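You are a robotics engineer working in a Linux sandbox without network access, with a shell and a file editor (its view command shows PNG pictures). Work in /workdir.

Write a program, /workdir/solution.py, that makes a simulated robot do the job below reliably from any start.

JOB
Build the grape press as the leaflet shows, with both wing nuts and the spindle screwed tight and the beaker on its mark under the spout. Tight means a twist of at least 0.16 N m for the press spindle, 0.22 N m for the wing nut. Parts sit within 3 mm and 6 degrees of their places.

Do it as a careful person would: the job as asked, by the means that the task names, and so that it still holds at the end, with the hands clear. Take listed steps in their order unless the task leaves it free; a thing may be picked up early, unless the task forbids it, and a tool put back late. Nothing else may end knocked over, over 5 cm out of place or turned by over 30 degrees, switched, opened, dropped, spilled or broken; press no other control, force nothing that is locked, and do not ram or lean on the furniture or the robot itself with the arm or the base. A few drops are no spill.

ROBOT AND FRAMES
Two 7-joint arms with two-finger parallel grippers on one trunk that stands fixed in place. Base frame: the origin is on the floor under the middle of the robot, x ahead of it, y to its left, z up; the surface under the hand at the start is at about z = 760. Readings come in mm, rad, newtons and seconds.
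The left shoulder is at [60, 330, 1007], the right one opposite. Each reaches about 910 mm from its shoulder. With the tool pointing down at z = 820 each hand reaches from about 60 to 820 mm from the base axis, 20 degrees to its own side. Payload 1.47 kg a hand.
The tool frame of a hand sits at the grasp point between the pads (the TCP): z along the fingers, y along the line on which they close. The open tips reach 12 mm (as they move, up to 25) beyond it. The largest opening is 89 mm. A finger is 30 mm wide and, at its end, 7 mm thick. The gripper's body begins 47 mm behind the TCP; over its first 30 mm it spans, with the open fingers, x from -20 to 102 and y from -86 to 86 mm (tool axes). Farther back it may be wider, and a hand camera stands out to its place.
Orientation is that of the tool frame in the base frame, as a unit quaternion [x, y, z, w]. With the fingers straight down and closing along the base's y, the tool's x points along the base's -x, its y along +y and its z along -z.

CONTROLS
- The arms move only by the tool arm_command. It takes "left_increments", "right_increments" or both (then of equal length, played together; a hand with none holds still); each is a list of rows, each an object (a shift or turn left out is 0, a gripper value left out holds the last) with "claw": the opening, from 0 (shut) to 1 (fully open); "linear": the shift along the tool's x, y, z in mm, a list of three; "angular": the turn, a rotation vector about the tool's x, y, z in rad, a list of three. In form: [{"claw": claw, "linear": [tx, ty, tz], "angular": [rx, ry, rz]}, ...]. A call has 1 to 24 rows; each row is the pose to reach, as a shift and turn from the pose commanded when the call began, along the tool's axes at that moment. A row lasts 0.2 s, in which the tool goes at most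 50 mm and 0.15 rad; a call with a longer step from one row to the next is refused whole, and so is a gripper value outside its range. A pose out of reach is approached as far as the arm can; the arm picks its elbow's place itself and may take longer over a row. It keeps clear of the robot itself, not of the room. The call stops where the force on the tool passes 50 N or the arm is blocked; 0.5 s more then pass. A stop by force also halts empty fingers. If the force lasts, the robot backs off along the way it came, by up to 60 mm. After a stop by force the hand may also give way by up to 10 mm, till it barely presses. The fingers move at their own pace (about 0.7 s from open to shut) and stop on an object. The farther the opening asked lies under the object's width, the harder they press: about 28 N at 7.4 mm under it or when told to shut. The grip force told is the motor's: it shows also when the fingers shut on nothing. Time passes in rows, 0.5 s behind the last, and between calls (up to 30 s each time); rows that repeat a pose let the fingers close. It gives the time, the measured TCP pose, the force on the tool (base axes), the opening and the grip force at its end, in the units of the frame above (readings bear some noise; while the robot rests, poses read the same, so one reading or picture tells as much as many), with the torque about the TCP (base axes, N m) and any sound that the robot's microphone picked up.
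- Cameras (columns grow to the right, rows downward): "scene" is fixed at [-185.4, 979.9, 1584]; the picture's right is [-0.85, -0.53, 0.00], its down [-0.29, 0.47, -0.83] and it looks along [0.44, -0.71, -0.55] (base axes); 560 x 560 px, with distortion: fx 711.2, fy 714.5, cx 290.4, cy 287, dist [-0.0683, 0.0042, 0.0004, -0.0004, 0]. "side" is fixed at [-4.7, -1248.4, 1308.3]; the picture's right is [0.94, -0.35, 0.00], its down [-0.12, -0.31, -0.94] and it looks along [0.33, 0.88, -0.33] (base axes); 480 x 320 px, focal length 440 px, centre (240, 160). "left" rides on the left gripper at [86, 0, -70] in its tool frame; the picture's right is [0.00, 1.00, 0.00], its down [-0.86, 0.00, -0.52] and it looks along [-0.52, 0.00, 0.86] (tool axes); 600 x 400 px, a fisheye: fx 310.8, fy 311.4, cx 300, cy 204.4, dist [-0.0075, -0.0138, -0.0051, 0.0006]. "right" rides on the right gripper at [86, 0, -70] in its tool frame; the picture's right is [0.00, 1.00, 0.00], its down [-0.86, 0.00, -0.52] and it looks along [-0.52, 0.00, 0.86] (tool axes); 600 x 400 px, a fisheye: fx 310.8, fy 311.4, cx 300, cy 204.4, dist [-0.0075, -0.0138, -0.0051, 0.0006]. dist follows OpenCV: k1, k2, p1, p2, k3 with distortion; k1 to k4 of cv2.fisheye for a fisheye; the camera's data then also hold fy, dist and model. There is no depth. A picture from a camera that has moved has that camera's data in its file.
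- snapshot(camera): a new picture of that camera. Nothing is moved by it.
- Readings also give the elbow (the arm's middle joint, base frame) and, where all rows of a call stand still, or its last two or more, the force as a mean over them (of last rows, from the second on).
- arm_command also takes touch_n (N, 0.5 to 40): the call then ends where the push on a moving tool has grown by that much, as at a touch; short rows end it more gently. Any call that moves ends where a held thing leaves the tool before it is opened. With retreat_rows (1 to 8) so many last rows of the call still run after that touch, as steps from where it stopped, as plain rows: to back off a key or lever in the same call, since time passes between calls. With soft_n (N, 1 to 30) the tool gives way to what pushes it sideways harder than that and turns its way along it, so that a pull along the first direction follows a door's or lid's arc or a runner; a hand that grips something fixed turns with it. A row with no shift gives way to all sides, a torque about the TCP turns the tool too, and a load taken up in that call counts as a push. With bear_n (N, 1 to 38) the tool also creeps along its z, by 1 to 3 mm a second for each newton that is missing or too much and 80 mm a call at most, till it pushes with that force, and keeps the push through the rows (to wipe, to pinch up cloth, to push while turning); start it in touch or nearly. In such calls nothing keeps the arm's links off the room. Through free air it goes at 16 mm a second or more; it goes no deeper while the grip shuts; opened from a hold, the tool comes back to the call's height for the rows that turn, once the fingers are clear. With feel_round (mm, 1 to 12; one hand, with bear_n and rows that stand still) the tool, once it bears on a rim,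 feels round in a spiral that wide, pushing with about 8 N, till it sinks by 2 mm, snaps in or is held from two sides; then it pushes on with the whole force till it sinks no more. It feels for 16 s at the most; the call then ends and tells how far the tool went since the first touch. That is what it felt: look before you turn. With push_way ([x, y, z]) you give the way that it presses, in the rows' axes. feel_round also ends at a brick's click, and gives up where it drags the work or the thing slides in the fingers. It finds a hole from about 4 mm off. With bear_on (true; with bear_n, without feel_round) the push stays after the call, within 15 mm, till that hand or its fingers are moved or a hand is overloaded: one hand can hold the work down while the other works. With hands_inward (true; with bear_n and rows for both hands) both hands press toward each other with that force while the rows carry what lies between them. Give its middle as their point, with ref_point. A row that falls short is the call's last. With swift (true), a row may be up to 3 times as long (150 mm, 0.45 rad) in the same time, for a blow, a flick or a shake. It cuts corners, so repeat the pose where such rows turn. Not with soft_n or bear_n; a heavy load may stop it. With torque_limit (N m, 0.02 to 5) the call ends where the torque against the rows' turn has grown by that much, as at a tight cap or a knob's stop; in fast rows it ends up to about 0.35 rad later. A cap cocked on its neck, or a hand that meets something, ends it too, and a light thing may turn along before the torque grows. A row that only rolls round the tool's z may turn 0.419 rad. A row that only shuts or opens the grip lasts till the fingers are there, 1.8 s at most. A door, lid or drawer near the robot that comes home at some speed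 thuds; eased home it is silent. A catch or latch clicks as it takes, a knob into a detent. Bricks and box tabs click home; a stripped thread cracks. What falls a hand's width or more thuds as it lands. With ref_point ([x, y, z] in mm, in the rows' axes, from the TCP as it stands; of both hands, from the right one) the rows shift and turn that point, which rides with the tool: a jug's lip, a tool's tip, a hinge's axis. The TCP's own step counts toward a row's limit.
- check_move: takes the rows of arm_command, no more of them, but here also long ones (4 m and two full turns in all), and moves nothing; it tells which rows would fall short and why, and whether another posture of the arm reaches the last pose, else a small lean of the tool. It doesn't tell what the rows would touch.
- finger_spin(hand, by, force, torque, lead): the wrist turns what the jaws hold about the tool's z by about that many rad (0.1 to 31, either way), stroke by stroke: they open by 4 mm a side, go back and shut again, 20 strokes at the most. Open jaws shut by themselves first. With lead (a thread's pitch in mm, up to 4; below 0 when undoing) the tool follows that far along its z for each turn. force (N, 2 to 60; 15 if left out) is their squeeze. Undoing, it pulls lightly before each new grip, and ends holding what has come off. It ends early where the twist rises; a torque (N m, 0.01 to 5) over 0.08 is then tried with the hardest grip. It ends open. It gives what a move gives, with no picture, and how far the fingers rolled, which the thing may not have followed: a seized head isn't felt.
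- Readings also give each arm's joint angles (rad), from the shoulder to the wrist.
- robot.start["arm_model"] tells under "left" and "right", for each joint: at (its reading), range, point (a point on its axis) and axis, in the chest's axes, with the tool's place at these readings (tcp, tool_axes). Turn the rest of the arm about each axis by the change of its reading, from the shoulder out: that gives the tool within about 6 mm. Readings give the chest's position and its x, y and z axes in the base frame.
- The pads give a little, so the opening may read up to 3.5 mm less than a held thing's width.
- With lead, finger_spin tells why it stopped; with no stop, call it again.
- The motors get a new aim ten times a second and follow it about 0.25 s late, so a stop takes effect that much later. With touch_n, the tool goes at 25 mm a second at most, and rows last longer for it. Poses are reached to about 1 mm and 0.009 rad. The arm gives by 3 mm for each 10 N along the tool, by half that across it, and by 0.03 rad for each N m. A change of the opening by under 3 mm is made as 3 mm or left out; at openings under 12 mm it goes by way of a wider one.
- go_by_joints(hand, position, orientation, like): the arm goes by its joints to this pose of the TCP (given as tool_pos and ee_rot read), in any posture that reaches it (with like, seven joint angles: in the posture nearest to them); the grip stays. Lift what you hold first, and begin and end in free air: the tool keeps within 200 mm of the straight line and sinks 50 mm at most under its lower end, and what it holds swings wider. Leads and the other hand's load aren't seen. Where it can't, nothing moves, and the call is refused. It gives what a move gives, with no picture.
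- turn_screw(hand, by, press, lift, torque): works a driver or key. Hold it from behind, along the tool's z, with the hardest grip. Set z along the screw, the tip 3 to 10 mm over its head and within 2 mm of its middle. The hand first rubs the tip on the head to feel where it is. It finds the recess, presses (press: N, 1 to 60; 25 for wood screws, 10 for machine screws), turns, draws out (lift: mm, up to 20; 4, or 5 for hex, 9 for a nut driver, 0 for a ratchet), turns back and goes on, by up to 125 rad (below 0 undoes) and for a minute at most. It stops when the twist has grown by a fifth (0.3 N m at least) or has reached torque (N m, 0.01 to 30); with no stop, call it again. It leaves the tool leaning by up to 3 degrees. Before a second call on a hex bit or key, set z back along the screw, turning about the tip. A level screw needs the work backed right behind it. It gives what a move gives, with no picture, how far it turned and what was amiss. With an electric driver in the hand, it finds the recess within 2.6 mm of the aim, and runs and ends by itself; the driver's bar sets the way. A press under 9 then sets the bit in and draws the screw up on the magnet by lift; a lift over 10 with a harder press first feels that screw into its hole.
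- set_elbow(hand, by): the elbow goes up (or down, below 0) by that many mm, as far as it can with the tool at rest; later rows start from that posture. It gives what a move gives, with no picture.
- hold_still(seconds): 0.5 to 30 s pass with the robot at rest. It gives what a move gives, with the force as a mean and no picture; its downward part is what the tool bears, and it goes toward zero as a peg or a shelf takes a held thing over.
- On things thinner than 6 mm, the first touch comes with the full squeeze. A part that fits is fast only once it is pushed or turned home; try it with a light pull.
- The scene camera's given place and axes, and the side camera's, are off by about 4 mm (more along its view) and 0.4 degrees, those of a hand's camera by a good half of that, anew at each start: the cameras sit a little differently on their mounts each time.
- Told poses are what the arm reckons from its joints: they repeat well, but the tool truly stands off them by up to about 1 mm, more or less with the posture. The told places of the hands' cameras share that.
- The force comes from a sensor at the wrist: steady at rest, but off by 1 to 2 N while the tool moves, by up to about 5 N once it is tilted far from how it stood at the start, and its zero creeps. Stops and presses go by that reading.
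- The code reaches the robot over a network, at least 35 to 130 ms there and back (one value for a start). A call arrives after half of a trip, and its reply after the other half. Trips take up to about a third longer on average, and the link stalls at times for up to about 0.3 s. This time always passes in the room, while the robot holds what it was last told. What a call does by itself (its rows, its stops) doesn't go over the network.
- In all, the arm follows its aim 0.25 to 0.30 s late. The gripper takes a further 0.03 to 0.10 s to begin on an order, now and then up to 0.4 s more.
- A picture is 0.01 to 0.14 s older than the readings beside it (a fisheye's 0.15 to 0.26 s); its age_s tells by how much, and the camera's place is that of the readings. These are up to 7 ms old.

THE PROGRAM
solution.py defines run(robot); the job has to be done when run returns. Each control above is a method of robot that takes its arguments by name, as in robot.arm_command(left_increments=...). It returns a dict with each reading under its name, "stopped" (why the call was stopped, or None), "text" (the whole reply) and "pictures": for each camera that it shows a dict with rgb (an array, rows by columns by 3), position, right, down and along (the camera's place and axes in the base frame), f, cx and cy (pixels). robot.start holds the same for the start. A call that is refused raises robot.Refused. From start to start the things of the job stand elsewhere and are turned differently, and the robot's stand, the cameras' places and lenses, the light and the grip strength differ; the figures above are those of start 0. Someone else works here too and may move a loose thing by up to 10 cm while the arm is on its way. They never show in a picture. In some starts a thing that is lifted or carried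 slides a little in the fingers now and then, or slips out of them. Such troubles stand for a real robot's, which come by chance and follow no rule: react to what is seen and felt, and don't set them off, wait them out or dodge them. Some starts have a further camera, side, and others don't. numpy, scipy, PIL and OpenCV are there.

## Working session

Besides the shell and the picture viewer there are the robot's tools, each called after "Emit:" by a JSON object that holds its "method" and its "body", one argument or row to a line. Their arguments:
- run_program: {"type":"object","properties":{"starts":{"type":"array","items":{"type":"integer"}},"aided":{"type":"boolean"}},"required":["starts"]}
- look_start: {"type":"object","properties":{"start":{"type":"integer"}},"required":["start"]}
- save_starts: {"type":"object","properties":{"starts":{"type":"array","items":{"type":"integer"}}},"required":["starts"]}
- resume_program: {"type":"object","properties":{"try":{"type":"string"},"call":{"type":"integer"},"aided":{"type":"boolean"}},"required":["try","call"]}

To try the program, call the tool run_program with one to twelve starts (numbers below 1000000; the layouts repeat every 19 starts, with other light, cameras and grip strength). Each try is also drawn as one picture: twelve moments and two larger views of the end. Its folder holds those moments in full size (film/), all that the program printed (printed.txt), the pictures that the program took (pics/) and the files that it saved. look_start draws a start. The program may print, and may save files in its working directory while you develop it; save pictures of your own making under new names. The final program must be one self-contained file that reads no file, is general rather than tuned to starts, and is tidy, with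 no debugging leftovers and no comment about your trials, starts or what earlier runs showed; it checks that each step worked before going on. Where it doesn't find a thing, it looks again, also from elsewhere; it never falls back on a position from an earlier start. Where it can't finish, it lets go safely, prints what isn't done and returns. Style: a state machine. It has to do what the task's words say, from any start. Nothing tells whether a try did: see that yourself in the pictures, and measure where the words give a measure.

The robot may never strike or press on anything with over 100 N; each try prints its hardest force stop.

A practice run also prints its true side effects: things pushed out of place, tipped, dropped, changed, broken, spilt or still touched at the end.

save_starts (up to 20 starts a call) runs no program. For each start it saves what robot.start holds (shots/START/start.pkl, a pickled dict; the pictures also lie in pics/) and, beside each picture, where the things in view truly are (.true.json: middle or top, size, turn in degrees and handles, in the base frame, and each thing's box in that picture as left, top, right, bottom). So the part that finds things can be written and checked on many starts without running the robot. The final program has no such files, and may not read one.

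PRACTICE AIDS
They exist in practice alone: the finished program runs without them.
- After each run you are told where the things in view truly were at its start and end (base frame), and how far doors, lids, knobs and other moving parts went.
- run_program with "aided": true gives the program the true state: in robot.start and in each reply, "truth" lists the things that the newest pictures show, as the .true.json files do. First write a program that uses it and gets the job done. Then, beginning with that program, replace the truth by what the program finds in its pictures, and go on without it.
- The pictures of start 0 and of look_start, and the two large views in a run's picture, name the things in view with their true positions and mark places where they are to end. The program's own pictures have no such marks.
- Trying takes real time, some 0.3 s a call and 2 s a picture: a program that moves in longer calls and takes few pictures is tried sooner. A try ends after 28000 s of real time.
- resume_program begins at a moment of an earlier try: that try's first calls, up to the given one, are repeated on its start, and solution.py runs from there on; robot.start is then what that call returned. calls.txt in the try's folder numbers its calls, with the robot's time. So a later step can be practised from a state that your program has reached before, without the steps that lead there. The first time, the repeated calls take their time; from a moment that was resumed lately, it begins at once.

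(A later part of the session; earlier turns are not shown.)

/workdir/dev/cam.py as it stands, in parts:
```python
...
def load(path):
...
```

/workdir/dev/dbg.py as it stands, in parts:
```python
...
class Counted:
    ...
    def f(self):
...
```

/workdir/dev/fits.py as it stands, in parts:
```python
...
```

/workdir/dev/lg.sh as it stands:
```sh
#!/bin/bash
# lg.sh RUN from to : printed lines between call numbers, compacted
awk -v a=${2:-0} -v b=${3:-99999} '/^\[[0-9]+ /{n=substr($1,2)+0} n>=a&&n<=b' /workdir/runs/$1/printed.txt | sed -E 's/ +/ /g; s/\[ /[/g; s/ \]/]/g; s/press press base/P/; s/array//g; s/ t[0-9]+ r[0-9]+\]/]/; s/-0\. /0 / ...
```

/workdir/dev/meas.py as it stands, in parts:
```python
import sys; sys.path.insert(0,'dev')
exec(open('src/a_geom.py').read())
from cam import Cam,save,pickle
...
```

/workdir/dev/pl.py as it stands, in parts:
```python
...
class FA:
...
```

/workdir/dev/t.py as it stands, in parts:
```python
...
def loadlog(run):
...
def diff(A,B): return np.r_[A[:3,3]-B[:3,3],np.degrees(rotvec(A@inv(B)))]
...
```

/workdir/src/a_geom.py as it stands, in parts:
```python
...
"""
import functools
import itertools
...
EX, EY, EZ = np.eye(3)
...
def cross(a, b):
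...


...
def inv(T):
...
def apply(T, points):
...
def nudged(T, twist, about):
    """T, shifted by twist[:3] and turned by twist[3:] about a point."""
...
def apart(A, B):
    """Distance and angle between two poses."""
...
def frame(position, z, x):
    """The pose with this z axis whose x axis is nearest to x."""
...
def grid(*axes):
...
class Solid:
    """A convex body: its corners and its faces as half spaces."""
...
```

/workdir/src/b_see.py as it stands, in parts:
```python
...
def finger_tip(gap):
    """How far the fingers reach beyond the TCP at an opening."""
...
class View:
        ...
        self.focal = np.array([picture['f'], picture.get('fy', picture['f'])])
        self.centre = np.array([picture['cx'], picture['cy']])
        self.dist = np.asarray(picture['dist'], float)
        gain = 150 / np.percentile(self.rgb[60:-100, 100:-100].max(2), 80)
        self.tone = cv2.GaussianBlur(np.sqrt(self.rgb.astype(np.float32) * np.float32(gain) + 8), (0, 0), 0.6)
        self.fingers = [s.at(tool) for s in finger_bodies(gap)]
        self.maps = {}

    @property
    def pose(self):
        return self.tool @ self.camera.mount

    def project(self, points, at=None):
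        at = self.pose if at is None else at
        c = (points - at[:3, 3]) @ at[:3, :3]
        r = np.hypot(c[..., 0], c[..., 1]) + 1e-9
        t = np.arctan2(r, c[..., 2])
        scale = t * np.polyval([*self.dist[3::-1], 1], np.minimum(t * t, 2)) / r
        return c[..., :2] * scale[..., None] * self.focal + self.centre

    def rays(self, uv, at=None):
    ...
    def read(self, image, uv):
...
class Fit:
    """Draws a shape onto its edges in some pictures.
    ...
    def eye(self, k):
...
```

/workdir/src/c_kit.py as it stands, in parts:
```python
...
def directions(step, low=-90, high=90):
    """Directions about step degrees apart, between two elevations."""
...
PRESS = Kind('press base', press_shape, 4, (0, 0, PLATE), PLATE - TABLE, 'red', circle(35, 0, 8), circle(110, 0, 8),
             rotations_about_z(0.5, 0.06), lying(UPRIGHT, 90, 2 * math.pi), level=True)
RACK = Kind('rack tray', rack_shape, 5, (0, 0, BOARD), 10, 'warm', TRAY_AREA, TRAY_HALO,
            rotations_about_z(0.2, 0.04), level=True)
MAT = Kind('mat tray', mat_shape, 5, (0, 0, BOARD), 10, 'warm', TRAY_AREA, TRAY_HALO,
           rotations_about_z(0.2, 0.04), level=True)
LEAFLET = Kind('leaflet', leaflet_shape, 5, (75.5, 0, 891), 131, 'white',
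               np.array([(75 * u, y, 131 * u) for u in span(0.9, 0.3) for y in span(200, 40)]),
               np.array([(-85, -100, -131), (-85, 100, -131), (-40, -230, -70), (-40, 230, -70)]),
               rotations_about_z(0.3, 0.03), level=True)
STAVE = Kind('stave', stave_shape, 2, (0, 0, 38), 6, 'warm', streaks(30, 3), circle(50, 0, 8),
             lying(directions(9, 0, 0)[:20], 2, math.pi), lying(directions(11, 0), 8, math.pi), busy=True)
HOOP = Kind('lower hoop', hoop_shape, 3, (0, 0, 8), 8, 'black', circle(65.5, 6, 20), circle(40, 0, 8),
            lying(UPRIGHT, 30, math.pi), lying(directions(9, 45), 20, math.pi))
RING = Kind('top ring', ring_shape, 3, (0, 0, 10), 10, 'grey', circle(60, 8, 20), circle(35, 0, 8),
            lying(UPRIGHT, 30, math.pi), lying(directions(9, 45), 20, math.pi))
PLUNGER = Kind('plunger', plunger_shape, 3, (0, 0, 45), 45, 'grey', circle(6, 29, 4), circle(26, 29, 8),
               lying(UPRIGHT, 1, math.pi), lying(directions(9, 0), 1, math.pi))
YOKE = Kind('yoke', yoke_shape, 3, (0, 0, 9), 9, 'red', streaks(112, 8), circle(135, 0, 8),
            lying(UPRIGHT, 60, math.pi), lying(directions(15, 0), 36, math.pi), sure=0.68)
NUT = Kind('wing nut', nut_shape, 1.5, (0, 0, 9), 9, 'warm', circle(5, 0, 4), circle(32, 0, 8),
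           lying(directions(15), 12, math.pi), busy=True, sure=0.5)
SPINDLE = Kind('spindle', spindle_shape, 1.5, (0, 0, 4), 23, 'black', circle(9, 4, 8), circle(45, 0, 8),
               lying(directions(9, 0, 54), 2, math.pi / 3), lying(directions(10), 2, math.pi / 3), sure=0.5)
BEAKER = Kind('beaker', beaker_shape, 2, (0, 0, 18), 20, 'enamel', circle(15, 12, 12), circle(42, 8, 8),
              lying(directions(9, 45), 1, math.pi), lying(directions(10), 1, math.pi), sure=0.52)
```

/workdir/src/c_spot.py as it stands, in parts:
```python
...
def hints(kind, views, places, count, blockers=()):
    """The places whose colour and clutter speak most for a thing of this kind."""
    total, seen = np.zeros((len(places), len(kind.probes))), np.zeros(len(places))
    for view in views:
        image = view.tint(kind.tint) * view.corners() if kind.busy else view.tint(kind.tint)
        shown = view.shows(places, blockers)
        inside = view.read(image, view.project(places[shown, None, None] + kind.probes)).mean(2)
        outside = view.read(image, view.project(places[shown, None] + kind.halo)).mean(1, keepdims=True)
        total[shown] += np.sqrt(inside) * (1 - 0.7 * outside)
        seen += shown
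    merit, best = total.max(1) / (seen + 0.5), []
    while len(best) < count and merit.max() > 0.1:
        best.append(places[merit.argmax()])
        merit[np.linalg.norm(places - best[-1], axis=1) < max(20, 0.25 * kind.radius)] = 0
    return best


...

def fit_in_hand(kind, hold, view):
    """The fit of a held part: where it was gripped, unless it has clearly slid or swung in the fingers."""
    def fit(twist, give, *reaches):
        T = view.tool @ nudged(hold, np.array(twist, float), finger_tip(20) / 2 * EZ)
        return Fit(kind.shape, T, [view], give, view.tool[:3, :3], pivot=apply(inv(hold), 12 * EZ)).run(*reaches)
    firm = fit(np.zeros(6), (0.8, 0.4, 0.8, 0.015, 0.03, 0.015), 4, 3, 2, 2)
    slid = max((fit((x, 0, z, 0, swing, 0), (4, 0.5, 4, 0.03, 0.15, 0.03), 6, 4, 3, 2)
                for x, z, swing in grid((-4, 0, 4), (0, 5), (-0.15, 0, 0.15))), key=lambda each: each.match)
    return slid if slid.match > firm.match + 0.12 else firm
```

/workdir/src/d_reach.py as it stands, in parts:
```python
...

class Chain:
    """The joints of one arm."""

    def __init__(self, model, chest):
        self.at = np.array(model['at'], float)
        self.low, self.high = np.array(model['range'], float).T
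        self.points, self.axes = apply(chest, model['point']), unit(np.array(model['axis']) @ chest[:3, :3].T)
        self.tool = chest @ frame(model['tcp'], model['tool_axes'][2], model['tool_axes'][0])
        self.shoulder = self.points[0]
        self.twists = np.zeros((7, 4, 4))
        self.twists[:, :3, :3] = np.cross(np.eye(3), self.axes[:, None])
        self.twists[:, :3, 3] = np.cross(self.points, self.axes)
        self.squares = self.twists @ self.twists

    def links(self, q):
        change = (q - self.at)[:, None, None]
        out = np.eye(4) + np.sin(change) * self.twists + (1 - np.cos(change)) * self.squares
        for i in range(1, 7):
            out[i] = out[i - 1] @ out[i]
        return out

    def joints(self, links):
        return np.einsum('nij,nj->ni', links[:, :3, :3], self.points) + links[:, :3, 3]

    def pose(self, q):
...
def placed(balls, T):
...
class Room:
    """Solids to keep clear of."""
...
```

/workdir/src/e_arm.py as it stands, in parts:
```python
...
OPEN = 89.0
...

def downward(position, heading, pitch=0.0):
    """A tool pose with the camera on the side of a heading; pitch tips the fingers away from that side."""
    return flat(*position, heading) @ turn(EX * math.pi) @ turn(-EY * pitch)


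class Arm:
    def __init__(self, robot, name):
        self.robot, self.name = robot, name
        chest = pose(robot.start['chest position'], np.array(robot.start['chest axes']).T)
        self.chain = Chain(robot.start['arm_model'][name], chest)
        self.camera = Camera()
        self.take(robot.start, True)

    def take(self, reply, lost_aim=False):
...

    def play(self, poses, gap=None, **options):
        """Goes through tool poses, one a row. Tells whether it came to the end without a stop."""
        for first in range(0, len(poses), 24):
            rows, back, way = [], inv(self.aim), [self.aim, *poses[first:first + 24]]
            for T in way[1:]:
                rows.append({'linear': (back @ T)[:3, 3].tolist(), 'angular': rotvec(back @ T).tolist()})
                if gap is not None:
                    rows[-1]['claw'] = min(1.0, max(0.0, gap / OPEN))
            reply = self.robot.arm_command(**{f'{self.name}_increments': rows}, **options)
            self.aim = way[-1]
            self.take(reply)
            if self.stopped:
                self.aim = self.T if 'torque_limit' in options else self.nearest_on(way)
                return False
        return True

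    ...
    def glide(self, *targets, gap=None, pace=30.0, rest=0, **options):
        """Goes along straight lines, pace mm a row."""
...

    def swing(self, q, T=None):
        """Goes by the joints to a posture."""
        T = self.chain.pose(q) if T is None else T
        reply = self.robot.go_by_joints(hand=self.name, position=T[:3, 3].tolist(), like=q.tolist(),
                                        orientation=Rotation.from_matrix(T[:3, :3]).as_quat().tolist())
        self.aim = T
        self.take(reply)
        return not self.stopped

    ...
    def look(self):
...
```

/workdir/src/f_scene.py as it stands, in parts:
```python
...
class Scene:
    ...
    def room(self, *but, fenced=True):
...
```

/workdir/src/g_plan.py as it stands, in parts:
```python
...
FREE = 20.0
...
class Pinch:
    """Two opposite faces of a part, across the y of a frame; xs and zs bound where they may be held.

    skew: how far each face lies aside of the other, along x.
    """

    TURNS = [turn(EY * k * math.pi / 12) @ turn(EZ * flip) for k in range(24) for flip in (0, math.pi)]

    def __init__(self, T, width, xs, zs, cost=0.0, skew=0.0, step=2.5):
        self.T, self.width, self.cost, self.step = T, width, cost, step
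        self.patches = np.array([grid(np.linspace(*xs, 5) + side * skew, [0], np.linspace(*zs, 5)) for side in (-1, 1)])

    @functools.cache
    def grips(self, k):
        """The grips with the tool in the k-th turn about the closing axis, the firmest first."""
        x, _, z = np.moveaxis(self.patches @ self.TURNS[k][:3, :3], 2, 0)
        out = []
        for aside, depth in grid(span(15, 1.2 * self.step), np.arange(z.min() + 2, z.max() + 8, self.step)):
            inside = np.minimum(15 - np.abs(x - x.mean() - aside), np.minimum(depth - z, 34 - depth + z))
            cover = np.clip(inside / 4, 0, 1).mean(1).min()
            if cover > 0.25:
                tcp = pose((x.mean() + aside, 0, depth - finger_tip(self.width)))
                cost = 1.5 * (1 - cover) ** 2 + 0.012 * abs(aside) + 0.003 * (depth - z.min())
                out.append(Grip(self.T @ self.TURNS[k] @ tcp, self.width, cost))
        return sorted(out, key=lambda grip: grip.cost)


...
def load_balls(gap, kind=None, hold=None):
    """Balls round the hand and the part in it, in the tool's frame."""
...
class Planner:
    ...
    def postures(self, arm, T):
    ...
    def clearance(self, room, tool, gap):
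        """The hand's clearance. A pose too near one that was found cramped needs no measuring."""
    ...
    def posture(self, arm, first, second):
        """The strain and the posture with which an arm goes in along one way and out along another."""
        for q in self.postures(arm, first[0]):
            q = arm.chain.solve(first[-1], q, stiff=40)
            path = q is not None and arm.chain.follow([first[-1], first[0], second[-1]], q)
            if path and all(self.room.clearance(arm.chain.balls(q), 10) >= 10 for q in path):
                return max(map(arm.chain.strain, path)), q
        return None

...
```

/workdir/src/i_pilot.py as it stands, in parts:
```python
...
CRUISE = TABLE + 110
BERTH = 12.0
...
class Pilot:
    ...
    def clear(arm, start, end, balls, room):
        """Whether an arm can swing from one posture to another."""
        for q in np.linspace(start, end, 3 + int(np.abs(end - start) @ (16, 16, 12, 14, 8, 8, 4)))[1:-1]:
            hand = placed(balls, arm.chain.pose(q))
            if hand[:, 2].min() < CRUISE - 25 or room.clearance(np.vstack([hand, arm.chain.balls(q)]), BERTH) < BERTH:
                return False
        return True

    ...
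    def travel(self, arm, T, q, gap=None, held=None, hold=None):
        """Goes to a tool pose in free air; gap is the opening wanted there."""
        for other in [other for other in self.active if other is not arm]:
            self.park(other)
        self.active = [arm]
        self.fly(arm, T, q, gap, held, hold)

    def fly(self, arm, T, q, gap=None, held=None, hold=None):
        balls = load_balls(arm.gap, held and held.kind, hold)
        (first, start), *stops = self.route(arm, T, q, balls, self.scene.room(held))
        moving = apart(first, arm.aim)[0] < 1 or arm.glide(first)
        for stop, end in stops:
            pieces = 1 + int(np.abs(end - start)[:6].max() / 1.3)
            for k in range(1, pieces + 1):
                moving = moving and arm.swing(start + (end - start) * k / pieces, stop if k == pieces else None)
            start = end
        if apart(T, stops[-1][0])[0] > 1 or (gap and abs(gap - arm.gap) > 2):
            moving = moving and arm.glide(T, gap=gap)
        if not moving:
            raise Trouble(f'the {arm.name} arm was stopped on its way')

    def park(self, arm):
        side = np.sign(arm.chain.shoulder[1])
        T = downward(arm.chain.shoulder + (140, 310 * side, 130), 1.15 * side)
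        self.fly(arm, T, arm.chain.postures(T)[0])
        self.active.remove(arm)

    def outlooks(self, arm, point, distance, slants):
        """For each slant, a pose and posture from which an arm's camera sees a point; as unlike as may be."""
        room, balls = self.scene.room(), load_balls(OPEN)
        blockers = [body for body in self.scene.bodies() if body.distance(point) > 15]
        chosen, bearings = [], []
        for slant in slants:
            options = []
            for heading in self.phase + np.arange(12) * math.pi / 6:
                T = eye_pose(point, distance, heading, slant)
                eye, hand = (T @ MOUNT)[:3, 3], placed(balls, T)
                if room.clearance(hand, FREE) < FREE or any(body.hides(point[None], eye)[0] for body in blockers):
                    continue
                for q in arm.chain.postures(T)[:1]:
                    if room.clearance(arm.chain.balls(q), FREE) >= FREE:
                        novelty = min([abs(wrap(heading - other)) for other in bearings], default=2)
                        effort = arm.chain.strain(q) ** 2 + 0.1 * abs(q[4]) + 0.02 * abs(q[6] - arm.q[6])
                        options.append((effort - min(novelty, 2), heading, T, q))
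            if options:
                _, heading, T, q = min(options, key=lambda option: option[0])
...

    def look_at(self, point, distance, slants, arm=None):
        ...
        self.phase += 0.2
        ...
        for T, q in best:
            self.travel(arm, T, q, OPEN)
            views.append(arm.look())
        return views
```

```bash
cd /workdir && OPENBLAS_NUM_THREADS=1 python3 dev/fits.py 017_start0 45,53,50,42 450; dev/lg.sh 017_start0 478 545 | cut -c1-900; cat dev/t.py | head -60
```

```text
[478] find  | search stave v[54, 55, 56] {'unusual': False} 1.2s [(([262.5, 366.8, 766.3]), ([0. , 1. , -0.01]), 21)]
[489] plan  |stave, plan: no grip fits in
[489] recover 
[489] find  | search stave v[57, 58, 59] {'unusual': False} 1.0s [(([262.9, 374.2, 765.]), ([0. , 1. , -0.02]), 165)]
[498] plan  |stave, plan: no grip fits in
[498] recover  | P v[60, 61, 62] m0.76 e4621 d[-0.2 0 0 0 0 -0.]
[507] find  | search stave v[63, 64, 65] {'unusual': False} 1.1s [] | search stave v[63, 64, 65] {'unusual': True} 4.8s [(([278.2, 373.1, 807.9]), ([0., 0., 1.]), 0)]
[516] plan  | right w9 c0.44/0.10 15>15 final [278. 373. 808.]
[516] approach  | refit stave v[66] m0.77 e69 d[-0.4 0 0.1 0 0.1 0.4]
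[521] grasp  | feel free [-0.1 0.6 0.3] F[0. 0.1 0.4] | shut 8.8 F[0.5 0.4 0.4]
[525] transport 
[529] align  | hand stave v67 m0.70 d[0.5 0 0.2 0 0.5 -0.2] | P v[67] m0.78 e1303 d[0.2 0.8 0 0 0 0.3]
[531] seat  | feel touch [0.2 0.4 23.1] F[0.3 -0.2 0.6] | feel free [-0.4 0.4 2.8] F[-4.8 -0.4 7.1]
[539] release 
[541] check  | P v[68] m0.80 e1346 d[-0.1 0.3 0.2 0 0 0.3] | refit stave v[68] m0.87 e81 d[-0.9 -0.3 0.7 0.4 -0.4 -0.3] | off [0.1 -0.4 0.8 0 -0.1 -0.1]
[543] seated 
[543] next_step === 10 lower hoop
[543] plan  | left w7 c0.89/0.43 0>0 final [325. -273. 778.]
[543] approach  | refit lower hoop v[69] m0.67 e232 d[-0.4 0.4 0 0.2 -0.1 -0.2]
import glob,pickle,sys,time
sys.path.insert(0,'/workdir/dev')
import os
for _f in sorted(glob.glob('/workdir/src/*.py')): exec(compile(open(_f).read(),_f,'exec'))
np.set_printoptions(suppress=True,precision=2,linewidth=200)
def save(path,rgb): cv2.imwrite(path,cv2.cvtColor(np.ascontiguousarray(rgb),cv2.COLOR_RGB2BGR))
def survey(s,told=False):
    f=glob.glob(f'/workdir/runs/00[67]_start{s}/e.pkl')[0]
    L=pickle.load(open(f,'rb')); cams={'l':Camera(),'r':Camera()}; V={}
    for tag,p,tp,tR,gap in L[2:-1]:
        tool=pose(tp,tR)
        if told: tool=frame(p['position'],p['along'],p['right'])@inv(MOUNT)
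        V[tag]=View(p,cams['l' if tag[0] in 'ls' else 'r'],tool,gap)
    return V,cams,L[-1][1]
def overlay(view,items,size=400,pad=12,gamma=0.75,dots=True,text=None,box=None):
    pts=[]
    for shape,T in items:
        rows=shape.seen_from(apply(inv(T),view.pose[:3,3])); pts.append(view.project(apply(T,rows[:,:3])))
    uv=np.vstack(pts) if pts else np.zeros((0,2))
    if box is None:
        lo=np.clip(uv.min(0)-pad,0,[560,360]); hi=np.clip(uv.max(0)+pad,40,[600,400])
    else: lo,hi=np.array(box[:2],float),np.array(box[2:],float)
    s=size/max(hi-lo); mid=(lo+hi)/2
    A=np.array([[s,0,size/2-s*mid[0]],[0,s,size/2-s*mid[1]]])
    im=cv2.warpAffine((255*(view.rgb/255.)**gamma).astype(np.uint8),A,(size,size),flags=cv2.INTER_CUBIC)
    if dots:
        for u in uv@A[:,:2].T+A[:,2]: cv2.circle(im,tuple(int(x) for x in np.round(u*8)),7,(0,255,255),-1,cv2.LINE_AA,3)
    if text: cv2.putText(im,text,(4,16),0,0.5,(255,255,255),1,cv2.LINE_AA)
    return im
def sheet(ims,cols,path='/workdir/pics/a.png'):
    ims=list(ims)
    while len(ims)%cols: ims.append(ims[0]*0)
    save(path,np.vstack([np.hstack(ims[i:i+cols]) for i in range(0,len(ims),cols)]))
def show(T): return np.r_[T[:3,3],np.degrees([yaw_of(T),tilt_of(T)])]
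def loadlog(run):
    D=pickle.load(open(glob.glob(f'/workdir/runs/{run}*/log.pkl')[0],'rb')); cams={}; V=[]
    for v in D['views']:
        c=cams.setdefault(v['cam'],Camera()); c.mount=v['mount']; p=v['picture']
        if np.ndim(p['rgb'])<3: p['rgb']=cv2.imdecode(p['rgb'],1)
        V.append(View(p,c,v['tool'],v['gap']))
    return V,D
def diff(A,B): return np.r_[A[:3,3]-B[:3,3],np.degrees(rotvec(A@inv(B)))]
from scipy.optimize import least_squares
def pfit(build,par,free,sets,reaches=(4,3,2,2,1.5),blockers=None,fitpose=True):
    """sets: list of [T, views]; shape parameters shared"""
    par=dict(par)
    for reach in reaches:
        sh=build(par); E=sh.edges
        J=np.array([(build(dict(par,**{k:par[k]+1e-3})).edges[:,:3]-E[:,:3])/1e-3 for k in free]).reshape(len(free),len(E),3)
        A=[];b=[];w=[]; n=len(free)+6*len(sets)
        for j,(T,views) in enumerate(sets):
            for v in views:
                eye=apply(inv(T),v.pose[:3,3]); idx=np.nonzero(sh.facing(eye))[0]
                for s in sh.solids: idx=idx[~s.hides(E[idx,:3],eye)]
                idx=idx[v.shows(apply(T,E[idx,:3]),blockers[j] if blockers else ())]
                if not len(idx): continue
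                P=apply(T,E[idx,:3]); W=E[idx,3:6]@T[:3,:3].T; uv=v.project(P); al=unit(v.project(P+W)-uv)
                off,cl=v.nearest_edges(uv,al,reach); N=np.cross(unit(P-v.pose[:3,3]),W); ln=np.linalg.norm(N,axis=1); N=unit(N)
                N=N*((v.project(P+N)-uv)*al[:,::-1]*(-1,1)).sum(1)[:,None]
                r=np.zeros((len(P),n)); r[:,:len(free)]=np.einsum('knj,nj->nk',J[:,idx]@T[:3,:3].T,N)
```

View /workdir/pics/a.png

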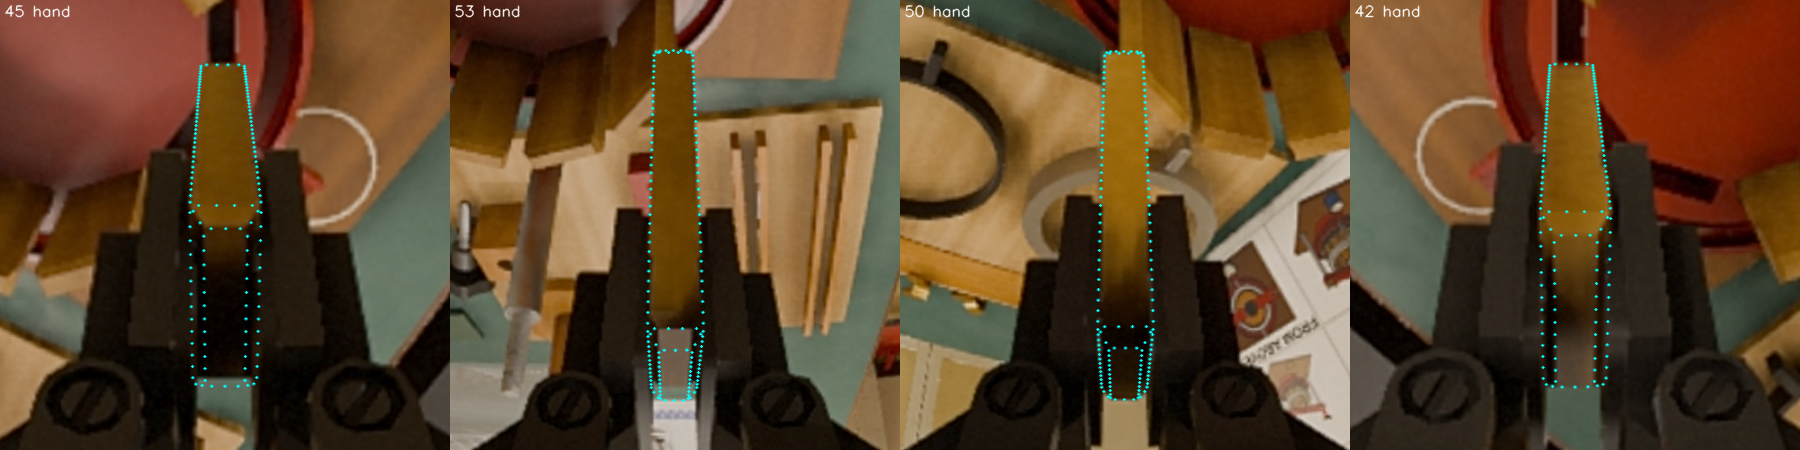

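```bash
cd /workdir && grep -n -B3 'no way\|other arm' runs/017_start2/printed.txt | cut -c1-220 | head -70; cat dev/pl.py
```

```text
141-[230 t374 r311] plan 
142-    right w28 c1.76/0.20 13>75 PERCH [234. 247. 767.]
143-[230 t374 r313] approach 
144:stave, approach: it found no way there; nothing moved
145-[231 t374 r314] recover 
146-[231 t374 r314] find 
147:stave, find: it found no way there; nothing moved
148-[232 t374 r314] recover 
149-    press press base v[46, 47, 48] m0.13 e-3102 d[ 0.9 -0.3  0.  -0.   0.  -1.5]
150-[242 t390 r323] find 
151:stave, find: it found no way there; nothing moved
152-[243 t390 r323] recover 
153-[243 t390 r323] find 
154:    ! 247 ['right hand out of reach, approached as far as the arm can: row 1 (row 1: the arm would meet the other arm; short by 11.0 mm and 0.0 rad)']
155:stave, find: it found no way there; nothing moved
156-[248 t394 r327] recover 
157-[248 t394 r327] find 
158:    ! 252 ['right hand out of reach, approached as far as the arm can: row 1 (row 1: the arm would meet the other arm; short by 12.0 mm and 0.0 rad)']
159:    ! 254 ['right hand out of reach, approached as far as the arm can: row 6 (row 6: the arm would meet the other arm; short by 20.0 mm and 0.0 rad)']
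exec(open('/workdir/dev/t.py').read())
class FA:
    def __init__(s,st,name):
        s.name=name; chest=pose(st['chest position'],np.array(st['chest axes']).T); s.chain=Chain(st['arm_model'][name],chest)
KINDS={k.name:k for k in (PRESS,LEAFLET,RACK,MAT,STAVE,YOKE,PLUNGER,SPINDLE,RING,HOOP,BEAKER,NUT)}
def scene(s):
    st=pickle.load(open(f'/workdir/shots/{s%19}/start.pkl','rb')); arms=[FA(st,'right'),FA(st,'left')]
    sc=Scene([a.chain.shoulder for a in arms]); sc.things=[Thing(KINDS[n],T) for n,T in pickle.load(open(f'/tmp/scene{s}.pkl','rb'))]
    return arms,sc,sc.one(PRESS).T
def upto(sc,P,kind):
    for step in STEPS:
        if step.kind is kind: return step
        th=sc.one(step.kind)
        if th: th.move(P@step.seat); th.seat=step.seat
def why(arms,sc,th,place,n=25):
    pl=Planner(arms,sc,th); seen={}
    for base,pinch,k,goal in pl.options(place):
        key=(PINCHES[th.kind].index(pinch),k); r=seen.setdefault(key,dict(low=round(np.degrees(lean(th.T@pinch.T@Pinch.TURNS[k]))),high=round(np.degrees(lean(goal@pinch.T@Pinch.TURNS[k]))),best=-99,pick=0,own=0,goal=0,ikp=set(),ikg=set(),ways=0,post=0))
        for g in pinch.grips(k):
            gap=g.width+SLACK; c=pl.clearance(pl.room,th.T@g.T,gap); r['best']=round(max(r['best'],c),1)
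            if c<1: continue
            r['pick']+=1
            if pl.clearance(pl.own,g.T,gap)<1: continue
            r['own']+=1
            if pl.clearance(pl.room,goal@g.T,gap)<1: continue
            r['goal']+=1
            r['ikp']|={a.name[0] for a in arms if pl.postures(a,th.T@g.T)}; r['ikg']|={a.name[0] for a in arms if pl.postures(a,goal@g.T)}
            if r['ways']<3:
                h=pl.ways(g,th.T,np.zeros(3)); t=pl.ways(g,goal,place.aside); r['w']=(bool(h),bool(t)); r['ways']+=bool(h and t)
                if h and t: r['p']=[(bool(pl.posture(a,*h)),bool(pl.posture(a,*t[::-1]))) for a in arms]
            break
    for k,r in list(seen.items())[:n]: print(k,r)
```

```bash
cd /workdir && cat > /tmp/q1.py <<'E'
exec(open('/workdir/dev/pl.py').read())
st=pickle.load(open('/workdir/shots/0/start.pkl','rb'))
for n in ('right','left'):
    c=FA(st,n).chain; print(n,c.axes[6]@c.tool[:3,2],c.low,c.high); print(c.points.round(0))
    side=np.sign(c.shoulder[1]); T=downward(c.shoulder+(140,310*side,130),1.15*side); q=c.postures(T)[0]; print(q); print(c.joints(c.links(q)).round(0))
V,D=loadlog('017_start0'); print(sorted(D['ck'])[-14:])
E
OPENBLAS_NUM_THREADS=1 python3 /tmp/q1.py; sed -n 713,720p runs/017_start0/calls.txt; dev/lg.sh 017_start15 290 440
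```

```text
right 0.9999999999982176 [-3.05 -2.02 -3.05 -0.05 -3.05 -1.66 -3.05] [3.05 2.06 3.05 3.16 3.05 3.11 3.05]
[[  60. -330. 1007.]
 [  60. -330. 1007.]
 [ 106. -297. 1294.]
 [ 145. -263. 1284.]
 [ 405.  -37. 1353.]
 [ 405.  -37. 1353.]
 [ 462.   13. 1256.]]
[-1.15 -0.43  0.    1.97 -0.    1.6   0.  ]
[[  60. -330. 1007.]
 [  60. -330. 1007.]
 [   9. -218. 1273.]
 [  29. -261. 1295.]
 [ 169. -571. 1384.]
 [ 169. -571. 1384.]
 [ 200. -640. 1287.]]
left -0.9999999999980039 [-3.05 -2.02 -3.05 -0.05 -3.05 -1.66 -3.05] [3.05 2.06 3.05 3.16 3.05 3.11 3.05]
[[  60.  330. 1007.]
 [  60.  330. 1007.]
 [ -48.  253. 1268.]
 [  -3.  266. 1291.]
 [ 329.  375. 1333.]
 [ 329.  375. 1333.]
 [ 400.  401. 1236.]]
[-1.15 -0.43 -0.    1.97 -0.    1.6   0.  ]
[[  60.  330. 1007.]
 [  60.  330. 1007.]
 [   9.  218. 1273.]
 [  29.  261. 1295.]
 [ 169.  571. 1384.]
 [ 169.  571. 1384.]
 [ 200.  640. 1287.]]
[591, 602, 621, 623, 645, 647, 670, 672, 694, 705, 720, 731, 751, 753]
713 1133.7 s arm_command
714 1139.1 s arm_command
715 1140.4 s arm_command
716 1142.8 s arm_command
717 1153.6 s arm_command
718 1154.7 s arm_command
719 1155.9 s arm_command
720 1157.3 s arm_command

[290] seated 
[290] next_step === 10 lower hoop
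[290] plan  | right w7 c0.79/0.43 0>0 final [425. -371. 778.]
[290] approach  | refit lower hoop v[50] m0.62 e178 d[-1. -0.9 -0.3 0.4 -0.2 -0.2]
[294] grasp  | feel free [0.2 -0.3 1.1] F[0. -0.4 -0.5] | shut 8.0 F[0. -0.5 0.1]
[298] transport 
[302] align  | hand lower hoop v51 m0.55 d[0.4 0.7 -0.6 -0.3 0.1 0.3] | P v[51] m0.74 e862 d[-0.6 -1.3 -0.1 0 0 -0.2]
[304] seat  | feel free [0.8 0.8 3.1] F[-2.1 -1.4 5.3]
[308] release 
[310] check  | P v[52] m0.69 e791 d[-0.7 -1.2 -0.1 -0.1 0 -0.2] | refit lower hoop v[52] m0.27 e-18 d[-0.1 0.2 -0.4 0 0.2 -1.3] | P v[53, 54, 55] m0.70 e3834 d[-2.1 -0.7 -0.5 -0.1 0.1 -0.3] | refit lower hoop v[53, 54, 55] m0.70 e465 d[-0.6 0.7 -1.5 -1. 0.5 -0.1] | off [0.5 0.9 0 -0.8 0.1 0.2]
[322] seated 
[322] next_step === 11 top ring
[322] plan  | right w7 c0.48/0.21 0>0 final [581. -372. 780.]
[322] approach  | refit top ring v[56] m0.93 e316 d[-1.1 0.3 -0.8 -0.3 0 -0.]
[326] grasp  | feel free [0.2 0 0.8] F[-0.1 -0.7 1.7] | shut 8.0 F[-1.1 -0.4 2.2]
[330] transport 
[334] align  | hand top ring v57 m0.57 d[-0.4 -0.5 0.3 -1.9 0.3 -0.5] | P v[57] m0.64 e641 d[-1.1 -1.2 -0.2 -0.1 0 -0.2]
[336] seat  | feel free [0.6 0.7 1.9] F[0.1 -0.3 2.4]
[340] release 
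[342] check  | P v[58] m0.69 e523 d[-1.1 -0.9 -0.1 0 0 -0.2] | refit top ring v[58] m0.83 e227 d[-0.7 -1.4 -0.9 0.2 -2.3 -1.2] | off [-0.1 -0.8 -0.9 -0.6 -2.8 -1.2]
[344] seated 
[344] next_step === 12 plunger
[344] plan  | left w24 c0.41/0.07 0>0 final [597. 272. 815.]
[344] approach  | refit plunger v[59] m0.77 e186 d[-0.8 0.1 0.3 -0.2 0.2 -0.3]
[350] grasp  | feel free [-0.3 0.1 -0.4] F[-0.6 -0.1 0.1] | shut 26.0 F[-0.4 0.8 0.2]
[354] transport 
[358] align  | hand plunger v60 m0.75 d[0.5 -0.2 -0.7 0 0.3 -0.] | P v[60] m0.58 e419 d[0.1 -0.1 0 0 0. -0.1]
[360] seat  | feel touch [0.2 -0.5 3.4] F[-1. 0 0.]
[364] release 
[366] check  | P v[61] m0.62 e636 d[0.2 -0.3 -0.2 0 0. 0.] | refit plunger v[61] m0.73 e123 d[0.4 -0.6 -0.8 0.3 0.2 0.2] | off [0.6 -1.6 0.3 0.3 0 0.]
[368] seated 
[368] next_step === 13 yoke
[368] plan  | right w30 c0.29/0.23 0>0 final [493. 171. 779.]
[368] approach  | refit yoke v[62] m0.82 e215 d[-0.7 -0.5 -0.4 -0.2 0 -0.3]
[375] grasp  | feel free [-0.9 -0.1 0.5] F[0.2 -0.1 -0.3] | shut 30.0 F[0.2 -0.5 0.]
[379] transport 
[382] align  | hand yoke v63 m0.80 d[-0.4 0 0.5 0 -0.9 0.1] | P v[63] m0.62 e489 d[-1.6 -0.1 -0.1 0 0.1 -0.4]
[384] seat  | feel free [0.5 -0.2 2.1] F[-0.8 -0.4 1.8]
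[388] release 
[390] check  | P v[64] m0.62 e648 d[-1.6 0 -0.2 0 0.1 -0.4] | refit yoke v[64] m0.83 e214 d[-0.2 -0.2 -0.6 -0.3 0 -0.1] | off [0.3 -0.2 -0.9 0.1 -0.1 0.2]
[392] seated 
[392] next_step === 14 wing nut
[392] plan  | right w40 c0.09/0.03 0>0 final [473. -511. 781.]
[392] approach  | refit wing nut v[65] m0.74 e74 d[-0.1 0.1 0 0. 0 0.2]
[397] grasp  | feel free [-0.7 -0.2 -0.1] F[0.4 -0.1 -0.2] | shut 39.5 F[0.5 -0.2 -0.2]
[401] transport 
[405] align  | hand wing nut v66 m0.77 d[-0.5 0 0.5 0.1 -1.4 -0.] | P v[66] m0.60 e440 d[-1.8 -0.7 -0.5 0 0.1 -0.1]
[407] seat  | feel touch [-0.5 0.5 2.5] F[0.4 0.1 0.2]
[410] release 
[412] check  | P v[67] m0.60 e467 d[-1.9 -0.7 -0.3 0 0.1 -0.2] | refit wing nut v[67] m0.80 e86 d[-0.3 0.3 0 1.4 0.4 0.] | off [-1. 0.8 0 1.6 0.3 -0.]
[414] seated 
[414] take_head  | P v[68] m0.61 e672 d[0.7 0.5 -0.2 0 0. -0.1] | refit wing nut v[68] m0.80 e73 d[-0.4 0.3 -0.7 0.1 -0.1 0.3] | feel free [-0.5 -0.4 -1.3] F[-1. 0.1 0.2]
```

```bash
cd /workdir && cp -r src /tmp/src_v1 && python3 - <<'E'
import re
def sub(path, old, new, count=1):
    s=open(path).read()
    assert old in s, (path, old[:60])
    open(path,'w').write(s.replace(old,new,count))

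# ---- chain: roll sense, parking, neighbour
sub('src/d_reach.py','''        self.squares = self.twists @ self.twists
''','''        self.squares = self.twists @ self.twists
        side = np.sign(self.shoulder[1])
        self.parking = self.postures(downward(self.shoulder + (140, 310 * side, 130), 1.15 * side))[0]
        mirrored = np.vstack([self.joints(self.links(self.parking))[[0, 3, 4]], self.pose(self.parking)[:3, 3]]) * (1, -1, 1)
        self.other_arm = Room(Solid(np.vstack([end + 80 * np.array(directions(45)) for end in ends]))
                              for ends in zip(mirrored, mirrored[1:]))

    def roll(self, q):
        """How far the last joint has rolled the hand the way that tightens a thread."""
        return q[6] * np.sign(self.axes[6] @ self.tool[:3, 2])
''')
sub('src/d_reach.py','''

@functools.cache
def hand_balls''','''
    def clear(self, q, hand, room, berth):
        """Whether the arm keeps a berth from a room, and together with its hand from the other, parked arm."""
        balls = self.balls(q)
        return (room.clearance(balls, berth) >= berth
                and self.other_arm.clearance(np.vstack([balls, placed(hand, self.pose(q))]), berth) >= berth)


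@functools.cache
def hand_balls''')
s=open('src/e_arm.py').read()
i=s.index('def downward'); j=s.index('class Arm:')
fn=s[i:j]; open('src/e_arm.py','w').write(s[:i]+s[j:])
sub('src/d_reach.py','class Chain:',fn+'class Chain:')
sub('src/e_arm.py','''    def swing(self, q, T=None):
        """Goes by the joints to a posture."""
        T = self.chain.pose(q) if T is None else T
        reply = self.robot.go_by_joints(hand=self.name, position=T[:3, 3].tolist(), like=q.tolist(),
                                        orientation=Rotation.from_matrix(T[:3, :3]).as_quat().tolist())
''','''    def swing(self, q, T=None, splits=2):
        """Goes by the joints to a posture; in halves, and at last in rows, where the robot sees no way."""
        T = self.chain.pose(q) if T is None else T
        try:
            reply = self.robot.go_by_joints(hand=self.name, position=T[:3, 3].tolist(), like=q.tolist(),
                                            orientation=Rotation.from_matrix(T[:3, :3]).as_quat().tolist())
        except self.robot.Refused:
            if not splits:
                return self.glide(T)
            return self.swing((self.q + q) / 2, None, splits - 1) and self.swing(q, T, splits - 1)
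''')
sub('src/e_arm.py','''    def play(self, poses''','''    @property
    def roll(self):
        return self.chain.roll(self.q)

    def play(self, poses''')

# ---- pilot
sub('src/i_pilot.py','''            if hand[:, 2].min() < CRUISE - 25 or room.clearance(np.vstack([hand, arm.chain.balls(q)]), BERTH) < BERTH:
                return False''','''            if hand[:, 2].min() < CRUISE - 25 or room.clearance(hand, BERTH) < BERTH:
                return False
            if not arm.chain.clear(q, balls, room, BERTH):
                return False''')
sub('src/i_pilot.py','''        if not moving:
            raise''','''        if not moving or apart(arm.T, T)[0] > 8:
            raise''')
sub('src/i_pilot.py','''        side = np.sign(arm.chain.shoulder[1])
        T = downward(arm.chain.shoulder + (140, 310 * side, 130), 1.15 * side)
        self.fly(arm, T, arm.chain.postures(T)[0])
        self.active.remove(arm)''','''        if arm in self.active:
            self.fly(arm, arm.chain.pose(arm.chain.parking), arm.chain.parking)
            self.active.remove(arm)''')
sub('src/i_pilot.py','''        for other in [other for other in self.active if other is not arm]:
            self.park(other)''','''        self.park(next(other for other in self.arms if other is not arm))''')
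sub('src/i_pilot.py','''                    if room.clearance(arm.chain.balls(q), FREE) >= FREE:''','''                    if arm.chain.clear(q, balls, room, FREE):''')
sub('src/i_pilot.py','''            self.travel(arm, T, q, OPEN)
            views.append(arm.look())''','''            with contextlib.suppress(Trouble):
                self.travel(arm, T, q, OPEN)
                views.append(arm.look())''')
sub('src/a_geom.py','import functools','import contextlib\nimport functools')
sub('src/g_plan.py','all(self.room.clearance(arm.chain.balls(q), 10) >= 10 for q in path)','all(arm.chain.clear(q, load_balls(OPEN), self.room, 14) for q in path)')

# ---- in-hand fit
s=open('src/c_spot.py').read(); i=s.index('def fit_in_hand')
open('src/c_spot.py','w').write(s[:i]+'''def best(fits):
    return max(fits, key=lambda fit: fit.match)


def fit_in_hand(kind, hold, view):
    """The fit of a held part: where it was gripped or slid straight down, unless it has clearly swung."""
    closing = view.tool[:3, 1]
    axes = frame((0, 0, 0), np.cross(closing, np.cross(closing, EZ)) + 0.3 * view.tool[:3, 2], np.cross(EZ, closing) + 1e-3)
    pivot = apply(view.tool, finger_tip(20) / 2 * EZ)

    def fit(twist, give, *reaches):
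        T = nudged(view.tool @ hold, np.kron(np.eye(2), axes[:3, :3]) @ twist, pivot)
        return Fit(kind.shape, T, [view], give, axes[:3, :3], pivot=apply(inv(T), pivot)).run(*reaches)
    firm = fit(np.zeros(6), (0.6, 0.4, 1, 0.012, 0.02, 0.012), 4, 3, 2, 2)
    slid = best(fit((0, 0, z, 0, 0, 0), (0.6, 0.4, 1, 0.012, 0.02, 0.012), 4, 3, 2, 2) for z in (2.5, 5, 7.5, 10))
    swung = best(fit((x, 0, z, 0, swing, 0), (4, 0.5, 4, 0.03, 0.15, 0.03), 6, 4, 3, 2)
                 for x, z, swing in grid((-4, 0, 4), (0, 5), (-0.15, 0, 0.15)))
    return max((firm.match, firm), (slid.match - 0.02, slid), (swung.match - 0.12, swung), key=lambda pair: pair[0])[1]
''')
sub('src/c_spot.py','''    merit, best = total.max(1) / (seen + 0.5), []
    while len(best) < count and merit.max() > 0.1:
        best.append(places[merit.argmax()])
        merit[np.linalg.norm(places - best[-1], axis=1) < max(20, 0.25 * kind.radius)] = 0
    return best''','''    merit, chosen = total.max(1) / (seen + 0.5), []
    while len(chosen) < count and merit.max() > 0.1:
        chosen.append(places[merit.argmax()])
        merit[np.linalg.norm(places - chosen[-1], axis=1) < max(20, 0.25 * kind.radius)] = 0
    return chosen''')
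E
cat > /tmp/q2.py <<'E'
exec(open('/workdir/dev/t.py').read())
KINDS={k.name:k for k in (PRESS,LEAFLET,RACK,MAT,STAVE,YOKE,PLUNGER,SPINDLE,RING,HOOP,BEAKER,NUT)}
for run in ('017_start0','017_start15'):
    V,D=loadlog(run)
    for tag,name,vs,T0,T in D['fits']:
        if tag=='hand':
            v=V[vs[0]]; f=fit_in_hand(KINDS[name],inv(v.tool)@T0,v)
            print(run[-2:],vs[0],name,'%.2f'%f.match,diff(f.T,T0).round(1),'old',diff(T,T0).round(1))
E
OPENBLAS_NUM_THREADS=1 timeout 300 python3 /tmp/q2.py
```

```text
t0 21 stave 0.69 [ 0.1  0.   0.1 -0.   0.  -0. ] old [ 0.1  0.   0.  -0.1  0.  -0. ]
t0 24 stave 0.77 [-0.   0.1  0.1 -0.1  0.   0.3] old [-0.   0.1  0.  -0.1 -0.   0.3]
t0 27 stave 0.83 [-0.   0.3  0.6  0.4 -0.2  0.3] old [-0.1  0.2  0.5  0.4 -0.2  0.3]
t0 30 stave 0.85 [-0.3  0.3 -3.   0.2  0.3 -0.1] old [-0.3  0.3 -3.1  0.2  0.4 -0.2]
t0 33 stave 0.81 [ 0.2  0.3  0.3  0.2 -0.2  0. ] old [ 0.2  0.3  0.3  0.2 -0.3 -0. ]
t0 36 stave 0.76 [-0.6 -0.3 -0.  -0.3  0.5  0.3] old [-0.6 -0.3 -0.1 -0.3  0.6  0.3]
t0 39 stave 0.76 [ 0.2 -0.2 -0.2 -0.   0.1 -0. ] old [ 0.2 -0.2 -0.2  0.   0.1 -0. ]
t0 42 stave 0.77 [ 0.1  0.6  0.   0.5 -0.1  0.1] old [ 0.2  0.7  0.   0.6 -0.1  0.2]
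t0 45 stave 0.64 [ 0.4 -0.3 -4.2 -0.4 -0.3  0.1] old [ 0.5 -0.5 -0.7  0.2 -0.   0.1]
t0 50 stave 0.65 [-0.3  0.   0.1  0.2  0.3  0. ] old [-0.3  0.   0.1  0.2  0.3 -0. ]
t0 53 stave 0.66 [ 0.4  0.3 -3.9 -0.1 -0.2 -0. ] old [ 0.1 -2.1 -0.2 -1.9  0.  -0.1]
t0 67 stave 0.74 [-0.   0.4 -1.6  0.7 -0.1  0.2] old [ 0.   0.6 -0.1  0.5 -0.1  0.2]
t0 70 lower hoop 0.59 [ 0.2  0.1 -0.2 -0.2 -0.6  0. ] old [ 0.2  0.1 -0.2 -0.3 -0.6 -0. ]
t0 80 top ring 0.68 [ 0.1 -0.3 -0.9  0.  -1.   0.3] old [ 0.  -0.3 -1.3  0.  -1.2  0.3]
t0 83 plunger 0.69 [ 0.6 -0.5  0.9 -0.3  0.1  0. ] old [ 0.6 -0.5  0.9 -0.3  0.2  0. ]
t0 86 yoke 0.79 [ 0.1  0.3 -0.4  0.5 -0.1  0. ] old [ 0.1  0.4 -0.4  0.5 -0.1  0. ]
t0 89 wing nut 0.71 [-0.2 -0.4 -0.5  0.2 -0.2  1. ] old [-0.2 -0.5 -0.4  0.4 -0.3  1.4]
t0 98 wing nut 0.68 [ 0.2  0.3 -0.1  0.6 -0.5  0. ] old [ 0.3  0.4 -0.1  0.8 -0.6  0.1]
15 21 stave 0.63 [-0.2 -0.2 -0.2 -0.3  0.1 -0.1] old [-0.2 -0.2 -0.2 -0.3  0.1 -0.2]
15 24 stave 0.62 [-0.1 -0.1 -0.3 -0.1  0.  -0.1] old [-0.1 -0.1 -0.3 -0.1  0.  -0.2]
15 27 stave 0.80 [ 0.5  0.7  0.   0.6 -0.4 -0.2] old [ 0.6  0.7  0.   0.7 -0.4 -0.2]
15 30 stave 0.67 [-0.1  0.1  0.   0.1  0.3 -0.1] old [-0.2  0.1  0.1  0.1  0.3 -0.2]
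15 33 stave 0.65 [ 0.7  0.1 -0.3  0.1 -0.5  0. ] old [ 0.8  0.1 -0.2  0.  -0.6  0.1]
15 36 stave 0.68 [ 0.5  0.2 -0.1  0.2 -0.3 -0.2] old [ 0.6  0.2 -0.1  0.2 -0.4 -0.2]
15 39 stave 0.60 [-0.3  0.4 -0.7  0.5  0.2 -0.1] old [-0.3  0.5 -0.6  0.5  0.2 -0.3]
15 42 stave 0.66 [-0.  -0.1 -0.4  0.  -0.  -0.3] old [-0.  -0.2 -0.3  0.1 -0.1 -0.4]
15 45 stave 0.58 [ 1.  -0.4 -0.3 -0.4 -1.  -0.1] old [ 1.  -0.4 -0.3 -0.4 -1.  -0.1]
15 48 stave 0.66 [-0.1  0.4 -0.2  0.2  0.  -0.1] old [-0.1  0.5 -0.2  0.2  0.  -0.1]
15 51 lower hoop 0.55 [ 0.5 -0.6  0.6 -0.2 -0.1 -0.3] old [ 0.5 -0.6  0.6 -0.3 -0.1 -0.3]
15 57 top ring 0.56 [-0.5  0.3 -0.3 -1.6 -0.6  0.4] old [-0.5  0.4 -0.3 -1.8 -0.5  0.5]
15 60 plunger 0.75 [-0.3  0.5  0.8  0.3  0.1  0. ] old [-0.3  0.5  0.7  0.3  0.1  0. ]
15 63 yoke 0.80 [-0.1  0.4 -0.6  0.9  0.1 -0.1] old [-0.1  0.4 -0.5  0.9  0.1 -0.1]
15 66 wing nut 0.77 [-0.1  0.5 -0.7  1.1  0.1  0. ] old [-0.1  0.5 -0.5  1.4  0.1  0. ]
```

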